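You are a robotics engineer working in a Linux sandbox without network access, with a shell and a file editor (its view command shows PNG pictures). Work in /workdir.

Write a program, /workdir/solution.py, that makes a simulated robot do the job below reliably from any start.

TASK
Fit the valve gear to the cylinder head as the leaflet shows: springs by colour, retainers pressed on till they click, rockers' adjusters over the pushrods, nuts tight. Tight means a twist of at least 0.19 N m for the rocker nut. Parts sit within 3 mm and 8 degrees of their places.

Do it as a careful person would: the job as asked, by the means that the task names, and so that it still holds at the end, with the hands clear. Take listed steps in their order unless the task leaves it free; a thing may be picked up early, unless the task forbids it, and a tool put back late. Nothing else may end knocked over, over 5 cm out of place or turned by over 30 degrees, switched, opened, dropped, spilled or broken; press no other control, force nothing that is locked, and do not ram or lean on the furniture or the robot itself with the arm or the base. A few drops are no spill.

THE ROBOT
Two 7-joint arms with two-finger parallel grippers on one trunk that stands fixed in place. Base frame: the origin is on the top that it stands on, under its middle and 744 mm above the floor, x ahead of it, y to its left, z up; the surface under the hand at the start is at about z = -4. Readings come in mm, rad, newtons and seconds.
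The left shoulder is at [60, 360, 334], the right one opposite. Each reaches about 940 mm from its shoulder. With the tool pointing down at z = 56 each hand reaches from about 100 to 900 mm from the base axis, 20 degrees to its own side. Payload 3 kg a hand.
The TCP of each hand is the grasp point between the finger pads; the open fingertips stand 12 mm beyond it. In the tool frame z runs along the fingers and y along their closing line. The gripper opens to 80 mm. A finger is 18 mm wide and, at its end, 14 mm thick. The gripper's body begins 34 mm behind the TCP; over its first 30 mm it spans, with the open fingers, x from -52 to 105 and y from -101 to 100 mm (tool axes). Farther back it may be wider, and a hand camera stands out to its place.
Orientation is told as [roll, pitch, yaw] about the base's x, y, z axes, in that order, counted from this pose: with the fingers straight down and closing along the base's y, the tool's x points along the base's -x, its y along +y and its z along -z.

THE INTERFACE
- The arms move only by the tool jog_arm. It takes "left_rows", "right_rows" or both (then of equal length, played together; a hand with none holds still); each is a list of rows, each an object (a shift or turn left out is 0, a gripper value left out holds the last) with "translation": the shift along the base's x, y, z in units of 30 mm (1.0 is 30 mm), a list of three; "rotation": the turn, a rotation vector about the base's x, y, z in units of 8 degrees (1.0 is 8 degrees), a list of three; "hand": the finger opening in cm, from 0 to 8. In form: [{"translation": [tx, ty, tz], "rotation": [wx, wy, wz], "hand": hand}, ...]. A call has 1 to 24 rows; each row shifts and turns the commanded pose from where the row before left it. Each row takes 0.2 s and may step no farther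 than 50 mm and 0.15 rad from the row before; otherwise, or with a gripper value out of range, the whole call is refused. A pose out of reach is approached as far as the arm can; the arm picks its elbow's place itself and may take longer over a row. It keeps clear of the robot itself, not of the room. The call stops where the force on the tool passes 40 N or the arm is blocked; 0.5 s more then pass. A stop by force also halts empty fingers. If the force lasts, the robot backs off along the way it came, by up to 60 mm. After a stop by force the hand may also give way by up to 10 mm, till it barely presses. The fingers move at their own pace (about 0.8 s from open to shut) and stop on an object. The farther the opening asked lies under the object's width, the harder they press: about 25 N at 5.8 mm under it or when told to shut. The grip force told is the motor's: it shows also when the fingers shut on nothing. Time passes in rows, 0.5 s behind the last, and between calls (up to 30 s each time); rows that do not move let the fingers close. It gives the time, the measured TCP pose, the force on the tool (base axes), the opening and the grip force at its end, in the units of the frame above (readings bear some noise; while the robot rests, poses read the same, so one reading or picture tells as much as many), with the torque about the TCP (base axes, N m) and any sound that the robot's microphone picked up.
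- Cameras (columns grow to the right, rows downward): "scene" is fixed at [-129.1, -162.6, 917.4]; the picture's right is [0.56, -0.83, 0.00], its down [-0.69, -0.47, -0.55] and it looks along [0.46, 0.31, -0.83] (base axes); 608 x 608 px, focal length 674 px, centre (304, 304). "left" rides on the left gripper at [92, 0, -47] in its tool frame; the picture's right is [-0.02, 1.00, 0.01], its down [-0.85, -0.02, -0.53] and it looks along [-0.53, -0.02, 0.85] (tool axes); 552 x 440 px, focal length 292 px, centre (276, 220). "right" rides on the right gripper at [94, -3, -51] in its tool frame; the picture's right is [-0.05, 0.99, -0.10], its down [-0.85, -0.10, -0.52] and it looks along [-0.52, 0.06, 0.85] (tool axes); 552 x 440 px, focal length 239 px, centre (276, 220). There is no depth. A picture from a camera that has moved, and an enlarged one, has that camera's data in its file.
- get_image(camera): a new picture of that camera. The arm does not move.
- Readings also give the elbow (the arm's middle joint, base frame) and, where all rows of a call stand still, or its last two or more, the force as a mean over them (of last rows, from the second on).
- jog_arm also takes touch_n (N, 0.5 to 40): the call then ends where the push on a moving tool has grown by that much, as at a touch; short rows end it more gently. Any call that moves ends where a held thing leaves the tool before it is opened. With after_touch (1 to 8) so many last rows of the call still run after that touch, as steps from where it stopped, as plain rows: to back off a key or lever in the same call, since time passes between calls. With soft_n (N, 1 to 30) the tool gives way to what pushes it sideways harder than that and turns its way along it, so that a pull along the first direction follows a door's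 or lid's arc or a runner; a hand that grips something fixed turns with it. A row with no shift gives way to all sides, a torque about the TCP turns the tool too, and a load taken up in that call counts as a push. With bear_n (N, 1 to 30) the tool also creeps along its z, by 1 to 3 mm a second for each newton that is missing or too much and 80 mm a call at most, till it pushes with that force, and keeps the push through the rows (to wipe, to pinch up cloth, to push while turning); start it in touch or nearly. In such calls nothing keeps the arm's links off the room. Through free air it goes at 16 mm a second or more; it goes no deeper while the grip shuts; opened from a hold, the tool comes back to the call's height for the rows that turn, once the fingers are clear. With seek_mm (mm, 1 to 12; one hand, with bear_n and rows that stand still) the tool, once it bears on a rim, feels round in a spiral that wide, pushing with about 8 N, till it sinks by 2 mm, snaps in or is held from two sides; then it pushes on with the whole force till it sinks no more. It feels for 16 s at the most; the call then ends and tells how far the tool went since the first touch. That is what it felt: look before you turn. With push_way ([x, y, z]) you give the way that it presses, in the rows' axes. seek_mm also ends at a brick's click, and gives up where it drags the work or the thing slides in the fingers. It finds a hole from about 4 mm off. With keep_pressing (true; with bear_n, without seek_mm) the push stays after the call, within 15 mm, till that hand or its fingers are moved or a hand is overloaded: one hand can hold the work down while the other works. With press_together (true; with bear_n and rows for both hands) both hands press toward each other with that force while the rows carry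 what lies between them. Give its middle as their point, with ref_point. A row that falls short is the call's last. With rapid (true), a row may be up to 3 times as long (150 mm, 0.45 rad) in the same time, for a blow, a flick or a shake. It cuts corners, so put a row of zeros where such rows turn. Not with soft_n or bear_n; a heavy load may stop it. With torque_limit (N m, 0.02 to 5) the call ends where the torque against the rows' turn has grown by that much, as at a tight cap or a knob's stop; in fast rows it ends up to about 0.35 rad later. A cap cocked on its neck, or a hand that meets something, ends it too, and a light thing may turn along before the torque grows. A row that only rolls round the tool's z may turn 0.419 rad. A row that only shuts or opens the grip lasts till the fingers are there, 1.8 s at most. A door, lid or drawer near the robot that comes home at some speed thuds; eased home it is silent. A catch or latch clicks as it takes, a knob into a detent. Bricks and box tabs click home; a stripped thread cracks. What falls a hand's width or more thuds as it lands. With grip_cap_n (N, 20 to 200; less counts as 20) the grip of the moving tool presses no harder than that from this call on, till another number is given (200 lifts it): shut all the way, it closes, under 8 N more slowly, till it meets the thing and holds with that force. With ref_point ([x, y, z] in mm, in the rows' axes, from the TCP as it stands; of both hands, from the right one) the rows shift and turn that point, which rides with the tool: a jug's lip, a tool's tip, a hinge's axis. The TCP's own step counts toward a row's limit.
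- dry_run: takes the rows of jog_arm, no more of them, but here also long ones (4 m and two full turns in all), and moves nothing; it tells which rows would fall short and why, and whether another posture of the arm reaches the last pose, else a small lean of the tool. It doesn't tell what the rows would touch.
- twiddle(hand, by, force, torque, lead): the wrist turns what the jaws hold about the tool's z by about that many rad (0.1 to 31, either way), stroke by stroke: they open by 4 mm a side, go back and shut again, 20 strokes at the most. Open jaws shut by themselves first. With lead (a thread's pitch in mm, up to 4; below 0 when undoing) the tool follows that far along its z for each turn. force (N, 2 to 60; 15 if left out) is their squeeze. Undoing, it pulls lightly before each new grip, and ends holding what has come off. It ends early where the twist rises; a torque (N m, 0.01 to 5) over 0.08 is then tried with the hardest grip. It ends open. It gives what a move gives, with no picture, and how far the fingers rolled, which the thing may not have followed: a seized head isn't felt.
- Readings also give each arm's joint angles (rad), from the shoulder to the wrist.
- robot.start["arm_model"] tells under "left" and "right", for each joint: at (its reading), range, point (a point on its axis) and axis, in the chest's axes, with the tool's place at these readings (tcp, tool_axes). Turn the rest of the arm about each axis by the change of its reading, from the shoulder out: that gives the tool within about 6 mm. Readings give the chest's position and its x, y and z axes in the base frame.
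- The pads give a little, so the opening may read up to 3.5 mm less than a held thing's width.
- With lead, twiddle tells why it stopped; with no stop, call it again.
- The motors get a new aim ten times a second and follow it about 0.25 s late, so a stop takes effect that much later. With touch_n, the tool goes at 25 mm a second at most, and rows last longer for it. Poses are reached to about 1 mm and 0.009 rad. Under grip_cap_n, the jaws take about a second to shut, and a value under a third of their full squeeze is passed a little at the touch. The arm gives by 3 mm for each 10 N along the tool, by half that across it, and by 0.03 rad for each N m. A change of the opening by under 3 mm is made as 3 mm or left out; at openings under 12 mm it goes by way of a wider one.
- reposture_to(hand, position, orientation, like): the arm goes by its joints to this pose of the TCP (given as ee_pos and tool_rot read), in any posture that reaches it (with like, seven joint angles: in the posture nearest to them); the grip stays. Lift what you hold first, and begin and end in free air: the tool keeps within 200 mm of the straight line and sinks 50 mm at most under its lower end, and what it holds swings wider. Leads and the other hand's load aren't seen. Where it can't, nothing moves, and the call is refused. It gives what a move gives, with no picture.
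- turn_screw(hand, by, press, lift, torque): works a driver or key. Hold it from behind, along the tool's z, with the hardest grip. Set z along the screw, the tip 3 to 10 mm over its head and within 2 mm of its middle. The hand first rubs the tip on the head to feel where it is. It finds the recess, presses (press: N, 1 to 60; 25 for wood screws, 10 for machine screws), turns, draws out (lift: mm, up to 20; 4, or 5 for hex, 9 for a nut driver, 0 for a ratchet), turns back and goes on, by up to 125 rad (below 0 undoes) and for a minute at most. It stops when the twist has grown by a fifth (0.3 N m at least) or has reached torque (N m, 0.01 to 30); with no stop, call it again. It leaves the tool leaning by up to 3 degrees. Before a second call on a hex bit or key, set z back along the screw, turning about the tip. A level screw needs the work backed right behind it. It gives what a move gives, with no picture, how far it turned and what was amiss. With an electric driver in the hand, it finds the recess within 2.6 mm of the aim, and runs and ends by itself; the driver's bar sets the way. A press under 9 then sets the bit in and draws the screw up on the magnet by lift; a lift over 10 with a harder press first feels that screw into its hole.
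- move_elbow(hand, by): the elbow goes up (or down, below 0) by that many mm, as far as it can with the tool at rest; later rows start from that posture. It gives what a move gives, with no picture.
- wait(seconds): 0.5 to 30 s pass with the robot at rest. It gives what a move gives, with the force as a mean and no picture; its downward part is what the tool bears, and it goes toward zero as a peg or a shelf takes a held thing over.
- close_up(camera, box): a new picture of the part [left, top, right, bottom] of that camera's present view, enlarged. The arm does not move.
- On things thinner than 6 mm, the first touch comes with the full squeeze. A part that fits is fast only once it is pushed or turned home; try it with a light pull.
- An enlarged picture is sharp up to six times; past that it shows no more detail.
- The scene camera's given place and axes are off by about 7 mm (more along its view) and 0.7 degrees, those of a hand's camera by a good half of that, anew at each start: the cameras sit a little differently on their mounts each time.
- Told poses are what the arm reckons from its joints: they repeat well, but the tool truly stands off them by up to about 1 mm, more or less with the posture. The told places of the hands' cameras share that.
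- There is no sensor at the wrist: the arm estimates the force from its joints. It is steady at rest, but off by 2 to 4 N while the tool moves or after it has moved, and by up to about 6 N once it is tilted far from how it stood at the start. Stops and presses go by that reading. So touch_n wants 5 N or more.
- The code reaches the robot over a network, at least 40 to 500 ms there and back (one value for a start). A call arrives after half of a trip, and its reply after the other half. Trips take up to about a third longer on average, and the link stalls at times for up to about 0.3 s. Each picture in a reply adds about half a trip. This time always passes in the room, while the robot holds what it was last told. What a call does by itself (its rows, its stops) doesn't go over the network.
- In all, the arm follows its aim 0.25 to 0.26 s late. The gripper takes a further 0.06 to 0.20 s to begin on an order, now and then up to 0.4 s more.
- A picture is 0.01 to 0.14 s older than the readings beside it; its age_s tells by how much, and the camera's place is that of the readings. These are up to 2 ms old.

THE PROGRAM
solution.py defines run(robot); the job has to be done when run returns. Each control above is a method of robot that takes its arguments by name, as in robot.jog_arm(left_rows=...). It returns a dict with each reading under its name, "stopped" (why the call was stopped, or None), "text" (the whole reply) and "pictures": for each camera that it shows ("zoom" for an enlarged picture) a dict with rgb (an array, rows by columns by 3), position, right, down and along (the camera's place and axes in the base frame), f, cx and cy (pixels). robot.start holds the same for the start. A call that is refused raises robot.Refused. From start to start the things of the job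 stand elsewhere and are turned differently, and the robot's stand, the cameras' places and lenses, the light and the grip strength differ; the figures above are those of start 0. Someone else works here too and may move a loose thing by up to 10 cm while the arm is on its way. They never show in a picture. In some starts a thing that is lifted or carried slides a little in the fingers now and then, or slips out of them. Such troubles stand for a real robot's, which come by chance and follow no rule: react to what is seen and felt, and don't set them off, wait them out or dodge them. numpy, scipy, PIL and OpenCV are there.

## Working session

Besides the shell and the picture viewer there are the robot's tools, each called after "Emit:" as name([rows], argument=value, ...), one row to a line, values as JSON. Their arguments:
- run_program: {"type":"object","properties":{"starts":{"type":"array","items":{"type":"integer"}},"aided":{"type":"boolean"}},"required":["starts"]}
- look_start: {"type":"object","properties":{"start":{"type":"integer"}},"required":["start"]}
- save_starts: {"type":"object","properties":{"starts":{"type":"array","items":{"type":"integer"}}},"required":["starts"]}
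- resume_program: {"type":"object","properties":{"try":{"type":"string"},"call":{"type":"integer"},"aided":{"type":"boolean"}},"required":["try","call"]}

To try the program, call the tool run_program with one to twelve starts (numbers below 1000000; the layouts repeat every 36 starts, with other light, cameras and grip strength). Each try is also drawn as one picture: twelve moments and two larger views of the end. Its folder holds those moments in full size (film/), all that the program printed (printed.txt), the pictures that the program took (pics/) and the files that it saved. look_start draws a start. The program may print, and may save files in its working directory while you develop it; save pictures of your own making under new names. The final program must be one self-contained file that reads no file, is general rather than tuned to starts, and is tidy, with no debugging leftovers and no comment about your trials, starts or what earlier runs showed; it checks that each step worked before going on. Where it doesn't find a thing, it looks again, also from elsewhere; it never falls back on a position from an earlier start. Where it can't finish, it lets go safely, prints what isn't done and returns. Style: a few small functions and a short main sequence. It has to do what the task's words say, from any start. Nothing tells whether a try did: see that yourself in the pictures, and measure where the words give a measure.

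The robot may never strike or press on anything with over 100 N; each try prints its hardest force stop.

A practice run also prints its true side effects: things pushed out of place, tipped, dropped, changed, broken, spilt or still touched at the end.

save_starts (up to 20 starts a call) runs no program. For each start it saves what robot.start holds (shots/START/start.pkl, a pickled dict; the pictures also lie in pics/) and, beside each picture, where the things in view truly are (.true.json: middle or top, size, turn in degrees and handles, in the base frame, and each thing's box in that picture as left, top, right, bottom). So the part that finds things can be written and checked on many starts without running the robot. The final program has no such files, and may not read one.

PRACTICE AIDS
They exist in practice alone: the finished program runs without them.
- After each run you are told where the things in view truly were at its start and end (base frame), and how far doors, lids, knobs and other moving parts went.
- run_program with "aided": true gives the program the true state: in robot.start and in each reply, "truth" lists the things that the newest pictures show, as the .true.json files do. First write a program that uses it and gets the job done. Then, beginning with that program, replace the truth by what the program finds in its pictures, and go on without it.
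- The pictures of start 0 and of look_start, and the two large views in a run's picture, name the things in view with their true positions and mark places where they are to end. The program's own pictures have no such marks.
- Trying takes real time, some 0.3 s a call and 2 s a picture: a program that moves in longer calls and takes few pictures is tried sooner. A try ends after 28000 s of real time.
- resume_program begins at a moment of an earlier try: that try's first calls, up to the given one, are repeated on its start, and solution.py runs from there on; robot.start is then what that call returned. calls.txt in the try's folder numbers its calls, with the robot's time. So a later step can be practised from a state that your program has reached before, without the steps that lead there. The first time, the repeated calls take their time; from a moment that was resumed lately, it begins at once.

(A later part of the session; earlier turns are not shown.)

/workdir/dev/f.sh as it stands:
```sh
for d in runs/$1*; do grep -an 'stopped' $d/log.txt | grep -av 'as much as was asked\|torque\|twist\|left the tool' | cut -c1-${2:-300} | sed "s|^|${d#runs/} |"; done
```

```bash
cd /workdir; ls runs/049_start105 runs/049_start105/film; grep -v '^[0-9]* [0-9.]* s [a-z_]*$' runs/049_start10[01257]/calls.txt | grep -v 'as much as\|torque\|twist' | cut -c1-260 | head -20; ls runs/049_start105/pics | tail -3; cat runs/049_start105/pics/$(ls runs/049_start105/pics | grep json | tail -1); sh dev/f.sh 044; sh dev/f.sh 046;  sh dev/f.sh 042; sh dev/f.sh 041
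```

```text
runs/049_start105:
calls.txt
film
film.png
pics
printed.txt
solution.py

runs/049_start105/film:
00_0s.png
01_46s.png
02_100s.png
03_189s.png
04_298s.png
05_464s.png
06_706s.png
07_927s.png
08_1141s.png
09_1337s.png
10_1645s.png
11_2020s.png
997_right.png
999_right.json
999_right.png
{"position": [389.0, -236.2, 343.7], "right": [0.099, 0.9937, -0.0519], "down": [0.995, -0.0992, -0.0014], "along": [-0.0065, -0.0515, -0.9987], "f": 266.9, "cx": 276.0, "cy": 220.0, "age_s": 0.1}044_start49 1932:  #1166 jog r t=2280.5 {'bear_n': 9, 'seek_mm': 3} [235.1, 219.7, 136.4] [-0.002, -0.011, -2.393] F[0.4, 0.0, 0.6] Tz-0.03 g23.7/44.1 the right tool went since the first touch: [0.0, 0.0, 0.0] stopped in row 4 (right hand): it sank and bears again, or is held from two sides; the commanded pose 
044_start53 640:  #366 jog l t=713.0 {'touch_n': 6} [311.4, -256.2, 110.9] [0.002, -0.001, 0.03] F[-1.0, -0.3, 2.6] Tz-0.04 g12.6/0.1 stops so far: 1, the hardest at 40 N stopped in row 17 (left hand): the force on the tool passed its limit at 40 N (the readings are from after the stop); the commanded pose is n
044_start63 543:  #321 jog l t=605.9 {'bear_n': 9, 'seek_mm': 3} [275.2, -110.9, 108.1] [-0.004, 0.0, -0.168] F[-0.4, 0.8, 0.1] Tz0.23 g25.8/38.8 the left tool went since the first touch: [-0.6, -0.1, -0.6] stopped in row 4 (left hand): it sank and bears again, or is held from two sides; the commanded pose is n
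044_start65 1174:  #674 jog r t=1223.7 {'bear_n': 9, 'seek_mm': 3} [308.8, -69.4, 104.8] [0.002, 0.0, 1.836] F[0.5, -1.2, -0.7] Tz-0.08 g19.1/27.2 the right tool went since the first touch: [-1.2, 1.1, 0.0] stops so far: 1, the hardest at 97 N stopped in row 4 (right hand): the force on the tool passed its limi
046_start40 1121:  #655 jog r t=1205.4 {'touch_n': 6} [292.6, 97.4, 110.5] [-0.002, 0.066, 3.114] F[0.9, 0.7, 0.2] Tz0.13 g19.1/30.9 stops so far: 1, the hardest at 40 N stopped in row 1 (right hand): the force on the tool passed its limit at 40 N (the readings are from after the stop); the commanded pose is no
046_start46 2753:  #1721 jog l t=3286.9 {'touch_n': 6} [265.0, 3.5, 116.2] [0.0, 0.068, -3.112] F[-0.2, -1.3, 1.6] Tz0.0 g20.6/33.4 stops so far: 1, the hardest at 43 N stopped in row 3 (left hand): the force on the tool passed its limit at 43 N (the readings are from after the stop); the commanded pose is now 
046_start56 1743:  #1071 jog r t=2145.7 {'touch_n': 6} [301.0, -110.1, 135.7] [0.0, 0.002, -2.576] F[-0.5, -0.5, -0.1] Tz0.04 g16.1/0.0 stops so far: 1, the hardest at 40 N stopped in row 8 (right hand): the force on the tool passed its limit at 40 N (the readings are from after the stop); the commanded pose is
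042_start47 1310:  #774 jog r t=1607.1  [378.9, -195.2, 37.1] [0.003, 0.913, 2.1] F[-5.7, -0.6, 3.0] Tz0.24 g35.2/0.0 stops so far: 1, the hardest at 40 N stopped in row 1 (right hand): the force on the tool passed its limit at 40 N (the readings are from after the stop); the commanded pose is now the me
042_start64 524:  #310 jog r t=561.1 {'bear_n': 9, 'seek_mm': 3} [284.0, -1.3, 97.6] [0.0, 0.014, 3.115] F[-2.3, 0.2, 2.9] Tz0.2 g22.4/32.1 the right tool went since the first touch: [0.8, -0.2, 0.2] stopped in row 4 (right hand): it sank and bears again, or is held from two sides; the commanded pose is now the
042_start64 1013:  #591 jog r t=1051.4 {'bear_n': 9, 'seek_mm': 3} [265.6, -57.4, 107.1] [0.0, -0.005, -2.92] F[1.2, -0.1, -1.1] Tz0.12 g18.8/32.3 the right tool went since the first touch: [-0.4, -1.0, -0.3] stopped in row 4 (right hand): it sank and bears again, or is held from two sides; the commanded pose i
041_start38 1553:  #926 jog r t=1815.9 {'bear_n': 9, 'seek_mm': 3} [286.4, 213.7, 144.8] [0.002, -0.005, -2.89] F[0.9, -0.3, 2.0] Tz-0.02 g24.3/31.2 the right tool went since the first touch: [-0.7, -0.4, -2.5] stopped in row 4 (right hand): it sank and bears again, or is held from two sides; the commanded pose
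041_start41 279:  #172 jog l t=372.4 {'touch_n': 6} [312.6, 154.8, 95.5] [-0.002, 0.016, -0.218] F[1.4, -0.6, 3.9] Tz-0.07 g24.6/26.0 stops so far: 1, the hardest at 43 N stopped in row 16 (left hand): the force on the tool passed its limit at 43 N (the readings are from after the stop); the commanded pose is n
```

View /workdir/runs/049_start105/film.png

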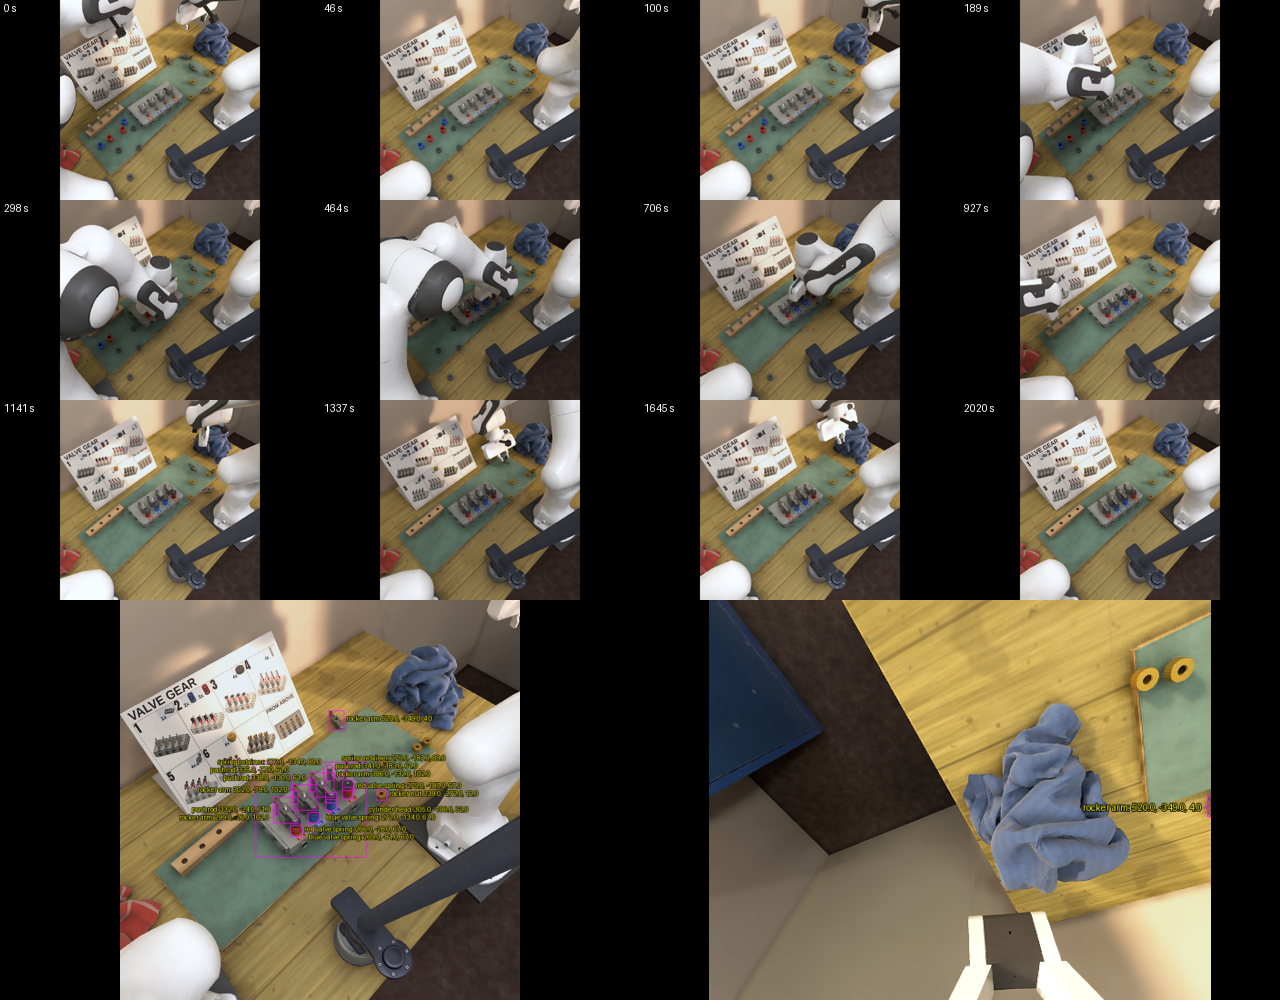

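View /workdir/runs/049_start103/film.png

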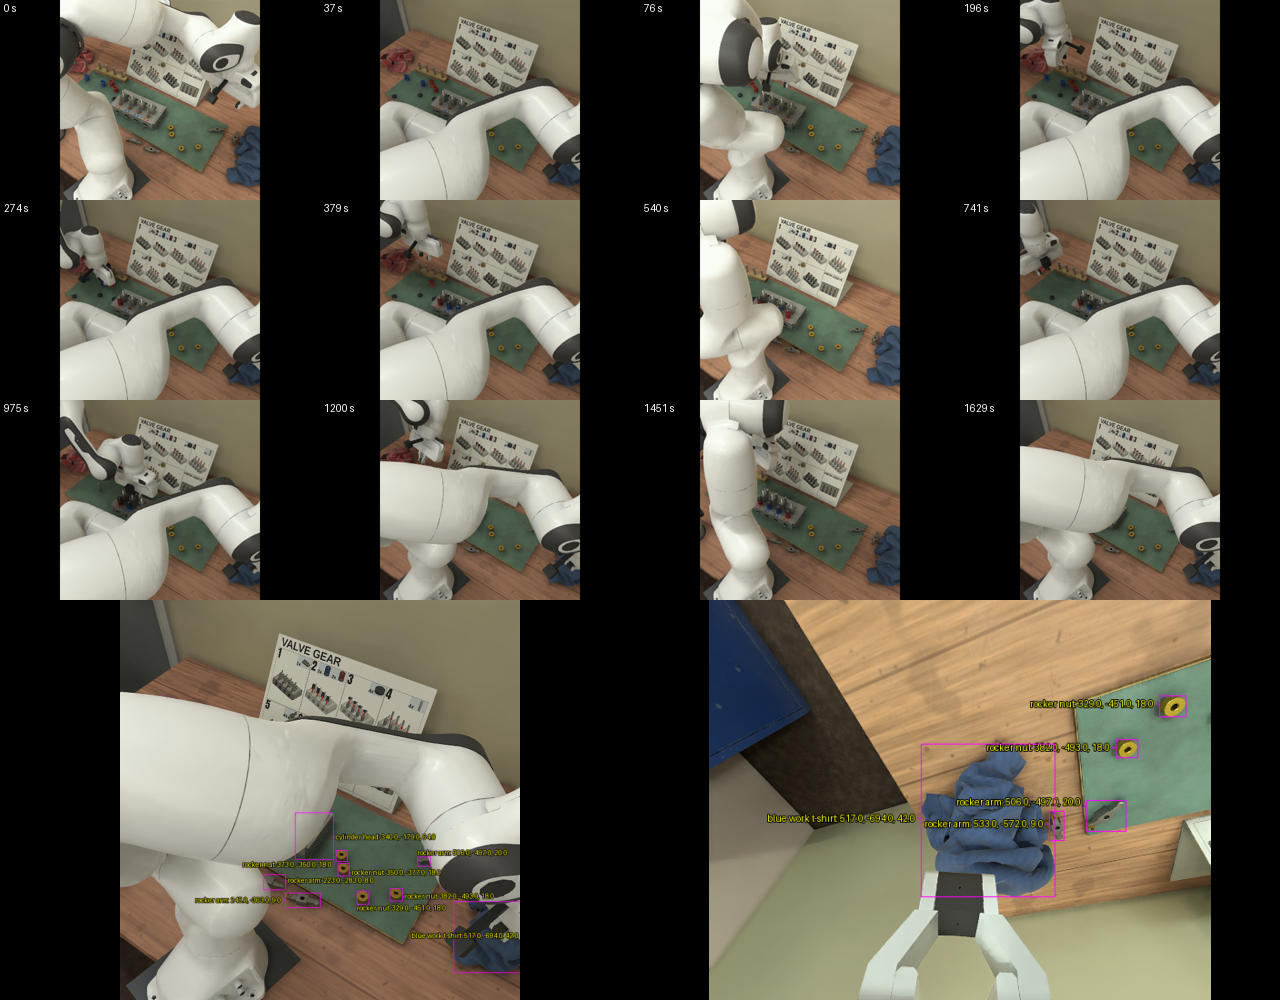

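Emit:
save_starts(starts=[100,101,102,103,104,105,106,107])

```text
shots/100: start.pkl, pics/000_scene.true.json, pics/000_right.true.json, pics/000_left.true.json
shots/101: start.pkl, pics/000_scene.true.json, pics/000_right.true.json, pics/000_left.true.json
shots/102: start.pkl, pics/000_scene.true.json, pics/000_right.true.json, pics/000_left.true.json
shots/103: start.pkl, pics/000_scene.true.json, pics/000_right.true.json, pics/000_left.true.json
shots/104: start.pkl, pics/000_scene.true.json, pics/000_right.true.json, pics/000_left.true.json
shots/105: start.pkl, pics/000_scene.true.json, pics/000_right.true.json, pics/000_left.true.json
shots/106: start.pkl, pics/000_scene.true.json, pics/000_right.true.json, pics/000_left.true.json
shots/107: start.pkl, pics/000_scene.true.json, pics/000_right.true.json, pics/000_left.true.json
```

```bash
cd /workdir; for x in 044_start53:640 046_start40:1121 046_start46:2753 046_start56:1743 041_start41:279 044_start65:1174; do r=${x%:*}; n=${x#*:}; echo "## $r"; sed -n "$((n-7)),$((n+5))p" runs/$r/log.txt | grep -av '^head\|get_image' | sed -E 's/\((left|right) hand\)//; s/; the commanded pose.*//; s/\(the readings are from after the stop\)//' | cut -c1-230; done
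```

```text
## 044_start53
  #362 jog l t=705.3  [312.7, -254.2, 162.4] [0.002, -0.003, 0.03] F[-0.2, 0.5, 0.8] Tz0.03 g31.5/0.1
     TRUE ([313.0, -255.0, 94.0], 88.0, 180)
confirm retainer 4 [-1.05  0.13  2.09] [ 0. -0.  1.] 0.68
  #364 jog l t=707.7  [312.6, -254.3, 162.5] [0.002, -0.003, 0.03] F[-0.2, 0.3, 1.0] Tz0.01 g12.6/0.0
  #365 jog l t=708.8  [311.3, -255.9, 132.4] [0.0, -0.003, 0.03] F[-0.3, -0.4, 2.3] Tz-0.14 g12.6/0.0
  #366 jog l t=713.0 {'touch_n': 6} [311.4, -256.2, 110.9] [0.002, -0.001, 0.03] F[-1.0, -0.3, 2.6] Tz-0.04 g12.6/0.1 stops so far: 1, the hardest at 40 N stopped in row 17 : the force on the tool passed its limit at 40 N 
top [-0.15 -0.95  0.17]
  #367 jog l t=717.2 {'touch_n': 27} [311.9, -257.2, 110.7] [0.002, -0.001, 0.03] F[-2.6, 1.2, 9.3] Tz-0.12 g12.6/0.1 stops so far: 1, the hardest at 40 N stopped in row 17 : the force on the tool changed by as much as was asked
pressed -0.02881351583715741 False
  #368 jog l t=721.8 {'touch_n': 32} [311.4, -256.6, 111.1] [0.004, -0.001, 0.03] F[-0.6, 1.3, 5.6] Tz-0.06 g12.6/0.1 stops so far: 1, the hardest at 40 N stopped in row 19 : the force on the tool changed by as much as was asked
pressed 0.37118648416283406 False
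## 046_start40
  #651 jog r t=1196.8 {'touch_n': 12} [293.1, 96.5, 148.4] [-0.001, 0.061, 3.107] F[-1.8, 1.6, 0.9] Tz0.11 g19.1/31.4
     TRUE ([293.0, 96.0, 142.0], -92.0, 0)
held [ 0.79 -0.18 -9.8 ] [-0.07 -0.    1.  ] [0.51 0.51]
  #653 jog r t=1198.2  [292.8, 97.4, 144.3] [-0.005, 0.07, 3.117] F[-0.4, 0.7, 1.1] Tz0.13 g19.1/30.7
  #654 jog r t=1203.7 {'touch_n': 6} [292.7, 97.4, 110.7] [-0.004, 0.066, 3.114] F[2.0, 0.5, 1.2] Tz0.13 g19.1/31.0
  #655 jog r t=1205.4 {'touch_n': 6} [292.6, 97.4, 110.5] [-0.002, 0.066, 3.114] F[0.9, 0.7, 0.2] Tz0.13 g19.1/30.9 stops so far: 1, the hardest at 40 N stopped in row 1 : the force on the tool passed its limit at 40 N 
short [-0.15  0.22 -0.42]
     TRUE ([293.0, 97.0, 104.0], -91.0, 0)
held [ 0.25 -0.37 -9.91] [-0.06 -0.    1.  ] [0.47 0.47]
miss [ 0.39  0.4  -0.49] q [ 1.16  0.28 -0.05  2.37 -0.1   0.46 -1.92]
## 046_start46
  #1717 jog l t=3278.0 {'touch_n': 12} [264.8, 3.7, 157.5] [0.002, 0.068, -3.112] F[0.5, -1.6, -1.2] Tz0.09 g20.6/32.7
     TRUE ([265.0, 4.0, 152.0], -88.0, 0)
held [-0.12  0.34 -8.23] [-0.06  0.    1.  ] [0.52 0.52]
  #1719 jog l t=3280.0  [265.1, 3.4, 151.6] [0.0, 0.068, -3.112] F[0.7, -0.5, -1.5] Tz0.07 g20.6/33.5
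  #1720 jog l t=3285.4 {'touch_n': 6} [264.8, 3.8, 118.0] [0.002, 0.068, -3.112] F[1.1, -1.2, -0.9] Tz-0.03 g20.6/32.6
  #1721 jog l t=3286.9 {'touch_n': 6} [265.0, 3.5, 116.2] [0.0, 0.068, -3.112] F[-0.2, -1.3, 1.6] Tz0.0 g20.6/33.4 stops so far: 1, the hardest at 43 N stopped in row 3 : the force on the tool passed its limit at 43 N 
short [-0.04 -0.49 -0.11]
     TRUE ([265.0, 3.0, 110.0], -88.0, 0)
held [-0.13  0.39 -8.25] [-0.06 -0.    1.  ] [0.49 0.49]
miss [ 0.01 -0.53 -0.13] q [ 0.94  0.05  0.1   2.71 -0.18  0.36 -1.9 ]
## 046_start56
  #1066 jog r t=2140.8  [300.3, -111.2, 128.0] [0.0, 0.002, -2.576] F[0.0, 0.0, -0.9] Tz0.08 g36.1/0.1
twist W011
  #1067 close_up r
NUT
  #1068 jog r t=2141.9  [300.2, -111.0, 144.4] [0.0, 0.002, -2.576] F[-0.8, -0.1, 0.1] Tz0.0 g36.1/0.1
  #1069 jog r t=2142.9  [300.2, -110.9, 144.3] [0.0, 0.002, -2.576] F[-0.8, 0.0, 0.2] Tz-0.03 g16.1/0.0
  #1070 jog r t=2143.7  [300.6, -110.2, 144.4] [0.0, 0.002, -2.576] F[-0.7, -0.2, 0.7] Tz0.01 g16.1/0.0
  #1071 jog r t=2145.7 {'touch_n': 6} [301.0, -110.1, 135.7] [0.0, 0.002, -2.576] F[-0.5, -0.5, -0.1] Tz0.04 g16.1/0.0 stops so far: 1, the hardest at 40 N stopped in row 8 : the force on the tool passed its limit at 40 N 
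top [0.19 0.21 0.74]
  #1072 jog r t=2146.5  [301.0, -109.9, 138.2] [0.0, 0.002, -2.576] F[-0.8, -0.3, -0.8] Tz0.08 g16.1/0.0 stops so far: 1, the hardest at 40 N
  #1073 jog r t=2149.3  [301.1, -110.0, 135.3] [0.0, 0.002, -2.585] F[-5.7, -5.8, 20.2] Tz0.1 g16.1/0.1 stops so far: 1, the hardest at 40 N
  #1074 jog r t=2153.6 {'torque_limit': 0.273} [303.4, -108.7, 135.6] [0.002, 0.007, -2.981] F[3.6, -4.1, 22.3] Tz-0.02 g16.7/2.5 stops so far: 1, the hardest at 40 N
  #1075 jog r t=2154.9  [300.7, -110.4, 140.0] [0.002, 0.0, -2.981] F[-0.9, -1.3, -0.7] Tz0.08 g16.1/0.0 stops so far: 1, the hardest at 40 N
## 041_start41
  #168 jog l t=360.6 {'touch_n': 12} [312.8, 155.5, 154.1] [-0.002, 0.016, -0.218] F[0.7, 0.4, 1.8] Tz0.02 g24.6/26.2
     TRUE ([312.0, 156.0, 136.0], 65.0, 1)
held [ -0.78  -0.3  -18.69] [-0.02 -0.    1.  ] [0.85 0.85]
  #170 jog l t=362.5  [313.0, 155.1, 148.5] [-0.002, 0.016, -0.218] F[1.7, -1.0, 2.6] Tz-0.01 g24.6/26.4
  #171 jog l t=368.2 {'touch_n': 6} [313.6, 154.5, 115.4] [-0.002, 0.016, -0.218] F[0.7, 0.3, 2.8] Tz0.17 g24.6/26.0
  #172 jog l t=372.4 {'touch_n': 6} [312.6, 154.8, 95.5] [-0.002, 0.016, -0.218] F[1.4, -0.6, 3.9] Tz-0.07 g24.6/26.0 stops so far: 1, the hardest at 43 N stopped in row 16 : the force on the tool passed its limit at 43 N 
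short [-0.3  -0.09  0.01]
     TRUE ([312.0, 155.0, 77.0], 65.0, 1)
held [ -0.64  -0.43 -18.65] [-0.03 -0.    1.  ] [0.8 0.8]
miss [-0.18 -0.28  0.05] q [ 0.65 -0.06  0.04  2.95  0.04  0.27  0.43]
## 044_start65
     TRUE ([310.0, -71.0, 137.0], 15.0, 0)
held [ 0.53  0.1  -9.2 ] [ 0. -0.  1.] [0.54 0.54]
  #671 jog r t=1213.5  [310.2, -71.2, 138.0] [0.002, -0.007, 1.838] F[-1.5, -0.9, -1.5] Tz-0.02 g19.1/27.0
  #672 jog r t=1215.7 {'touch_n': 6} [309.8, -70.7, 131.2] [0.002, -0.005, 1.838] F[-3.2, 0.8, -2.5] Tz0.01 g19.1/27.0 stopped in row 8 : the force on the tool changed by as much as was asked
  #673 jog r t=1219.4 {'touch_n': 6} [309.7, -70.8, 112.0] [0.005, -0.002, 1.838] F[-2.9, 1.1, -1.6] Tz0.0 g19.1/27.7 stopped in row 16 : the force on the tool changed by as much as was asked
short [-0.06  0.47  6.39]
  #674 jog r t=1223.7 {'bear_n': 9, 'seek_mm': 3} [308.8, -69.4, 104.8] [0.002, 0.0, 1.836] F[0.5, -1.2, -0.7] Tz-0.08 g19.1/27.2 the right tool went since the first touch: [-1.2, 1.1, 0.0] stops so far: 1, the hardest at 97 N sto
  #675 jog r t=1224.5  [308.7, -69.4, 106.4] [0.002, 0.0, 1.838] F[-2.1, 0.2, -3.4] Tz0.01 g19.1/27.0 stops so far: 1, the hardest at 97 N
  #676 jog r t=1225.9 {'touch_n': 6} [309.0, -69.8, 104.8] [0.0, 0.0, 1.836] F[-1.6, -0.3, -2.9] Tz-0.08 g19.1/27.0 stops so far: 1, the hardest at 97 N stopped in row 2 : the force on the tool changed by as much as was asked
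sought [-0.76  1.47 -0.81]
     TRUE ([309.0, -70.0, 99.0], 15.0, 0)
```

```bash
cd /workdir; ls; ls dev; wc -l src/*; cat src/e_arm.py
```

```text
dev
pics
runs
shots
solution.py
src
start0
view
C0.pkl
base.py
c1.py
cal.pkl
chain.py
chaos.py
chaos2.py
col.pkl
core.py
data.py
dims.py
e1.py
e10.py
e10h.py
e11.py
e12.py
e13.py
e2.py
e3.py
e4.py
e5.py
e6.py
e7.py
e8.py
e9.py
ed.py
f.sh
final.py
final_v1.py
g1.out
g1.py
g2.py
g3.py
g4.py
g5.py
h0.py
h1.py
h2.py
h2b.py
h3.py
head.pkl
head2.pkl
head3.pkl
j1.py
j2.py
k1.py
k2.py
k3.py
k4.py
k5.py
k6.py
k7.py
k8.py
kin.py
l1.py
l2.py
lg.sh
lgn.sh
m1.py
m2.py
m3.py
m4.py
m5.py
mk.py
n.sh
p.sh
p0.py
p1.py
p2.py
p3.py
p4.py
p5.py
q.py
r1.out
r1.py
rods.pkl
s.sh
s1.py
s2.py
src_bak1
src_bak2
src_bak3
src_bak4
src_bak5
src_bak6
src_bak7
st.py
t1.py
t2.py
t3.py
t4.py
t5.py
t6.py
tile.py
u1.py
u2.py
u3.py
u4.py
u5.py
u6.py
u7.py
v1.py
v2.py
v3.py
v4.py
v5.py
w1.py
wrap.py
x1.py
x2.py
  130 src/a_geometry.py
   73 src/b_parts.py
  147 src/c_view.py
  205 src/d_find.py
  253 src/e_arm.py
  278 src/f_bench.py
  317 src/g_plan.py
  475 src/h_work.py
 1878 total
# ---------------------------------------------------------------- the arms

class Trouble(Exception):
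    """A step did not work."""


class Chain:
    """An arm's joints. The methods take many postures at once."""

    def __init__(self, start, side):
        model, chest = start["arm_model"][side], np.array(start["chest axes"])
        self.points, self.axes = model["point"] @ chest + start["chest position"], model["axis"] @ chest
        self.at, self.tool = model["at"], hand_pose(start, side)
        self.low, self.high = np.transpose(model["range"])

    def forward(self, postures):
        """The hand's poses, and a point on each joint's axis and its direction."""
        links = np.tile(np.eye(4), (len(postures), 7, 1, 1))
        turns = (postures - self.at)[..., None] * self.axes
        links[..., :3, :3] = Rotation.from_rotvec(turns.reshape(-1, 3)).as_matrix().reshape(-1, 7, 3, 3)
        links[..., :3, 3] = self.points - (links[..., :3, :3] @ self.points[..., None])[..., 0]
        for n in range(1, 7):
            links[:, n] = links[:, n - 1] @ links[:, n]
        points, axes = ((links[..., :3, :3] @ v[..., None])[..., 0] for v in (self.points, self.axes))
        return links[:, 6] @ self.tool, points + links[..., :3, 3], axes

    def reach(self, postures, goal, steps=3, free=1):
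        """The postures after the least motion that takes the hand to the goal, and by how many mm they miss it."""
        for _ in range(steps):
            hands, points, axes = self.forward(postures)
            turn = Rotation.from_matrix(goal[:3, :3] @ hands[:, :3, :3].swapaxes(1, 2)).as_rotvec()
            error = np.c_[goal[:3, 3] - hands[:, :3, 3], 300 * turn]
            slopes = np.concatenate([np.cross(axes, hands[:, None, :3, 3] - points), 300 * axes], 2) * free
            change = (slopes @ np.linalg.solve(slopes.swapaxes(1, 2) @ slopes + 30 * np.eye(6), error[..., None]))[..., 0]
            postures = postures + change / np.maximum(2 * abs(change).max(1, keepdims=True), 1)
        return postures, norm(error, axis=1)

    def balls(self, postures):
        """The middles of balls, 55 mm in radius, in the shoulder (3), elbow (2), forearm (2) and wrist (5)."""
        hands, points, axes = self.forward(postures)
        shoulder, elbow, wrist = points[:, 1], points[:, 3], points[:, 5]
        return np.stack([shoulder + aside * axes[:, 1] for aside in (-65, 0, 65)]
                        + [elbow + aside * axes[:, 3] for aside in (-60, 60)]
                        + [wrist + share * (elbow - wrist) - aside * axes[:, 5]
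                           for share, aside in ((0.6, 0), (0.3, 55), (0, 78), (0, 0))]
                        + [(hands @ (0, 0, z, 1))[:, :3] for z in (150, 200, 250)], 1)


class Arm:
    KEEP_OUT = 320

    def __init__(self, robot, side):
        self.robot, self.side, self.reply = robot, side, robot.start
        self.sign = 1 if side == "left" else -1
        self.shoulder = np.array([60.0, 360.0 * self.sign])
        self.aim, self.chain = self.pose, Chain(robot.start, side)
        self.parked = frame((290, 710 * self.sign, 300), 0.2 * self.sign * UP)
        self.at_rest = self.postures(self.parked, [-1.15])
        self.mount, self.gain, self.held = np.eye(4), np.float32(1), None
        self.sure, self.clicked, self.failures = False, False, []

    @property
    def pose(self):
        return hand_pose(self.reply, self.side)

    @property
    def gap(self):
        return self.reply[self.side + "_finger_gap"]

    @property
    def joints(self):
        return np.array(self.reply[self.side + "_joint angles"])

    @property
    def push(self):
        return self.reply[self.side + "_wrist_force"][2]

    def radius(self, pose):
        return norm(pose[:2, 3] - self.shoulder)

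    def easy_yaw(self, place):
        """The yaw that leaves the wrist in the middle of its range."""
        x, y = place[:2] - self.shoulder
        return np.arctan2(y, x) - self.sign * np.pi / 4

    def wrist(self, pose):
        return (yaw_of(pose) - self.easy_yaw(pose[:3, 3]) + np.pi) % (2 * np.pi) - np.pi

    def strain(self, pose):
        """A cost that grows toward the ends of the reach and near poses that have failed."""
        radius = self.radius(pose @ shifted(z=180))
        spare = np.array([radius - 205 - 0.45 * min(pose[2, 3], 150), 790 - radius, 360 + self.sign * pose[1, 3],
                          60 * (2.75 - abs(self.wrist(pose)))])
        failed = sum(weight / (1 + norm(turn_between(pose, other)) / 0.1 + distance(pose, other) / 4)
                     for other, weight in self.failures if distance(pose, other) < 25)
        return (30 / spare).sum() + failed if spare.min() > 0 else np.inf

    def pushed_out(self, pose, radius=KEEP_OUT):
        return frame([*(pose[:2, 3] - self.shoulder) * max(radius / self.radius(pose) - 1, 0), 0]) @ pose

    def above(self, pose, rise):
        """The pose, raised. Close to the arm's foot the way up leans away from it."""
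        return self.pushed_out(shifted(z=rise) @ pose, min(self.radius(pose) + 0.33 * rise, 160))

    def drawn_in(self, pose):
        """The pose, brought near enough to the shoulder for the elbow to swing freely."""
        home = np.array([340, self.shoulder[1], pose[2, 3]]) - pose[:3, 3]
        return next(near for near in (frame(share * home) @ pose for share in np.linspace(0, 1, 41)) if self.radius(near) < 430)

    def way(self, start, goal):
        """Poses from start to goal that go round the arm's own foot and keep the wrist in range."""
        ends = np.array([[*p[:3, 3], self.wrist(p), *turn_between(turned(z=yaw_of(p)), p)] for p in (start, goal)])
        radius = min(self.KEEP_OUT, self.radius(start), self.radius(goal))
        poses = []
        for state in np.linspace(*ends, 7)[1:]:
            place = self.pushed_out(frame(state[:3]), radius)[:3, 3]
            poses.append(frame(place, state[4:]) @ turned(z=state[3] + self.easy_yaw(place)))
        return poses

    def postures(self, pose, swings):
        """The arm's postures for an upright hand, with the upper arm rolled by each of the swings."""
        azimuth = self.sign * self.easy_yaw(pose[:3, 3]) + np.pi / 4
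        seeds = [(-azimuth - swing, -0.3, swing, 2.5, swing / 2, 0.9, self.sign * self.wrist(pose) - np.pi / 4) for swing in swings]
        return self.chain.reach(np.array(seeds), pose, 10, np.arange(7)[:, None] != 2)[0]

    def rows(self, poses):
        return {self.side + "_rows": [
            {"translation": ((b[:3, 3] - a[:3, 3]) / 30).tolist(), "rotation": (np.degrees(turn_between(a, b)) / 8).tolist()}
            for a, b in zip([self.aim] + poses, poses)]}

    def rehearse(self, poses):
        return self.robot.dry_run(**self.rows(poses))["text"]

    def jog(self, poses, **how):
        self.note(self.robot.jog_arm(**self.rows(poses), **how), poses[-1])

    def note(self, reply, aim):
        """Keeps the reckoned aim of the motors near to what the arm reads."""
        self.reply = reply
        arrived = not reply["stopped"] and distance(aim, self.pose) < 3
        self.aim = blend(aim, self.pose, 0.4) if arrived else self.pose
        self.clicked |= any(sound in reply.get("heard", "") for sound in ("snap", "click"))
        if self.gap < 4:
            self.held = None

    def follow(self, poses, step=36.0, **how):
        """Moves through the poses. Tells whether it got to the end or was stopped."""
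        poses = paced([self.aim] + poses, step)
        for first in range(0, len(poses), 24):
            chunk = poses[first:first + 24]
            self.jog(chunk, **how)
            if self.reply["stopped"]:
                return False
            if distance(chunk[-1], self.pose) > (5 if "short" in self.reply["text"] else 13):
                raise Trouble(f"the {self.side} arm fell short")
        return True

    def go(self, *poses, step=36.0, **how):
        if not self.follow(list(poses), step, **how):
            raise Trouble(self.reply["stopped"])

    def travel(self, goal, *beyond):
        self.go(*self.way(self.aim, goal), *beyond)

    def feel(self, goal, step=5.0, force=9):
        """A slow straight move that ends at a touch. Tells whether it got to the goal."""
        return self.follow([goal], step, touch_n=force)

    def lower(self, height, slack):
        """Creeps down to a height, and on after an early touch that gives way. Tells whether it got there."""
        stop = np.inf
        while not self.feel(shifted(z=height - self.aim[2, 3]) @ self.aim, 1.4, 6):
            if not height + slack < self.aim[2, 3] < stop - 1.5:
                return False
            stop = self.aim[2, 3]
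        return True

    def rise(self, by):
        if by > 0:
            self.go(shifted(z=by) @ self.aim, step=10)

    def wriggle(self, radius):
        """Feels for the way in on a slowly sinking spiral."""
        self.jog([frame(min(n / 6, 1) * radius * turned(z=0.8 * n)[:3, 0] - 0.2 * n * UP) @ self.aim for n in range(2, 20)], touch_n=14)
        self.aim = self.pose

    def twist(self, way_in, torque):
        """Goes the way in, then turns clockwise slowly. Tells whether it met the torque."""
        self.jog(way_in + [way_in[-1] @ turned(z=-0.04 * n) for n in range(1, 11)], torque_limit=float(torque))
        return "torque" in (self.reply["stopped"] or "")

    def wrench(self, torque):
        """Twists what stands between the fingers, with the hardest grip."""
        start, gap = self.aim, self.gap
        self.open(0)
        met = self.twist([self.aim], torque)
        self.open(gap)
        self.go(start)
        return met

    def grind(self, top, force, torque):
        """Twists with the fingertips pressed on a face. Also gives how far the hand has drifted along its x and y."""
        self.go(shifted(z=2.5) @ top)
        idle = self.push
        self.jog(paced([self.aim, shifted(z=-7) @ top], 0.9))
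        start, pressed = self.pose, shifted(z=-np.clip((force + idle - self.push) / 2.6, 1, 4.5)) @ self.aim
        met = not self.reply["stopped"] and self.twist(paced([self.aim, pressed], 1.2), torque)
        drift = (inv(start) @ self.pose)[:2, 3]
        self.jog(paced([self.aim, shifted(z=5 if self.reply["stopped"] else 14) @ self.aim], 4))
        self.aim = self.pose
        return met, drift

    def roll(self, angle):
        self.jog([self.aim @ turned(z=a) for a in np.linspace(0, angle, int(abs(angle) / 0.38) + 2)[1:]])

    def twiddle(self, by, lead):
        """Spins a nut between the fingers. Tells whether it has run home."""
        reply = self.robot.twiddle(hand=self.side, by=float(by), lead=float(lead), torque=0.1)
        self.note(reply, hand_pose(reply, self.side))
        return "twist" in (reply["stopped"] or "")

    def open(self, gap):
        """Moves the fingers. Tells whether that went without a stop."""
        self.held = None
        self.note(self.robot.jog_arm(**{self.side + "_rows": [{"hand": float(np.clip(gap, 0, 80)) / 10}]}), self.aim)
        return not self.reply["stopped"]

    def adopt(self, posture, slack=0.25):
        """Swings the elbow into a posture, bit by bit, so that the hand stays where it is."""
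        start, aim, step = self.joints, self.aim, 0.4 if self.aim[2, 3] < 280 else 0.8
        if abs(posture - start).max() > slack:
            with contextlib.suppress(self.robot.Refused):
                for like in np.linspace(start, posture, int(abs(posture - start).max() / step) + 2)[1:]:
                    self.note(self.robot.reposture_to(
                        hand=self.side, position=aim[:3, 3].tolist(), like=like.tolist(),
                        orientation=Rotation.from_matrix(aim[:3, :3]).as_euler("xyz").tolist()), aim)

    def relax(self, slack=0.9):
        if self.radius(self.aim) > 440:
            self.go(self.drawn_in(self.aim))
        self.adopt(self.postures(self.aim, [0])[0], slack)

    def park(self):
        """Gets out of the other arm's way, with the bulge of the shoulder turned aside."""
        if distance(self.parked, self.pose) > 20:
            self.relax()
            self.travel(self.parked)
        self.adopt(self.at_rest[0], 0.5)

    def picture(self):
        return View(self.robot.get_image(camera=self.side)["pictures"][self.side], self.pose, self.gap)
```

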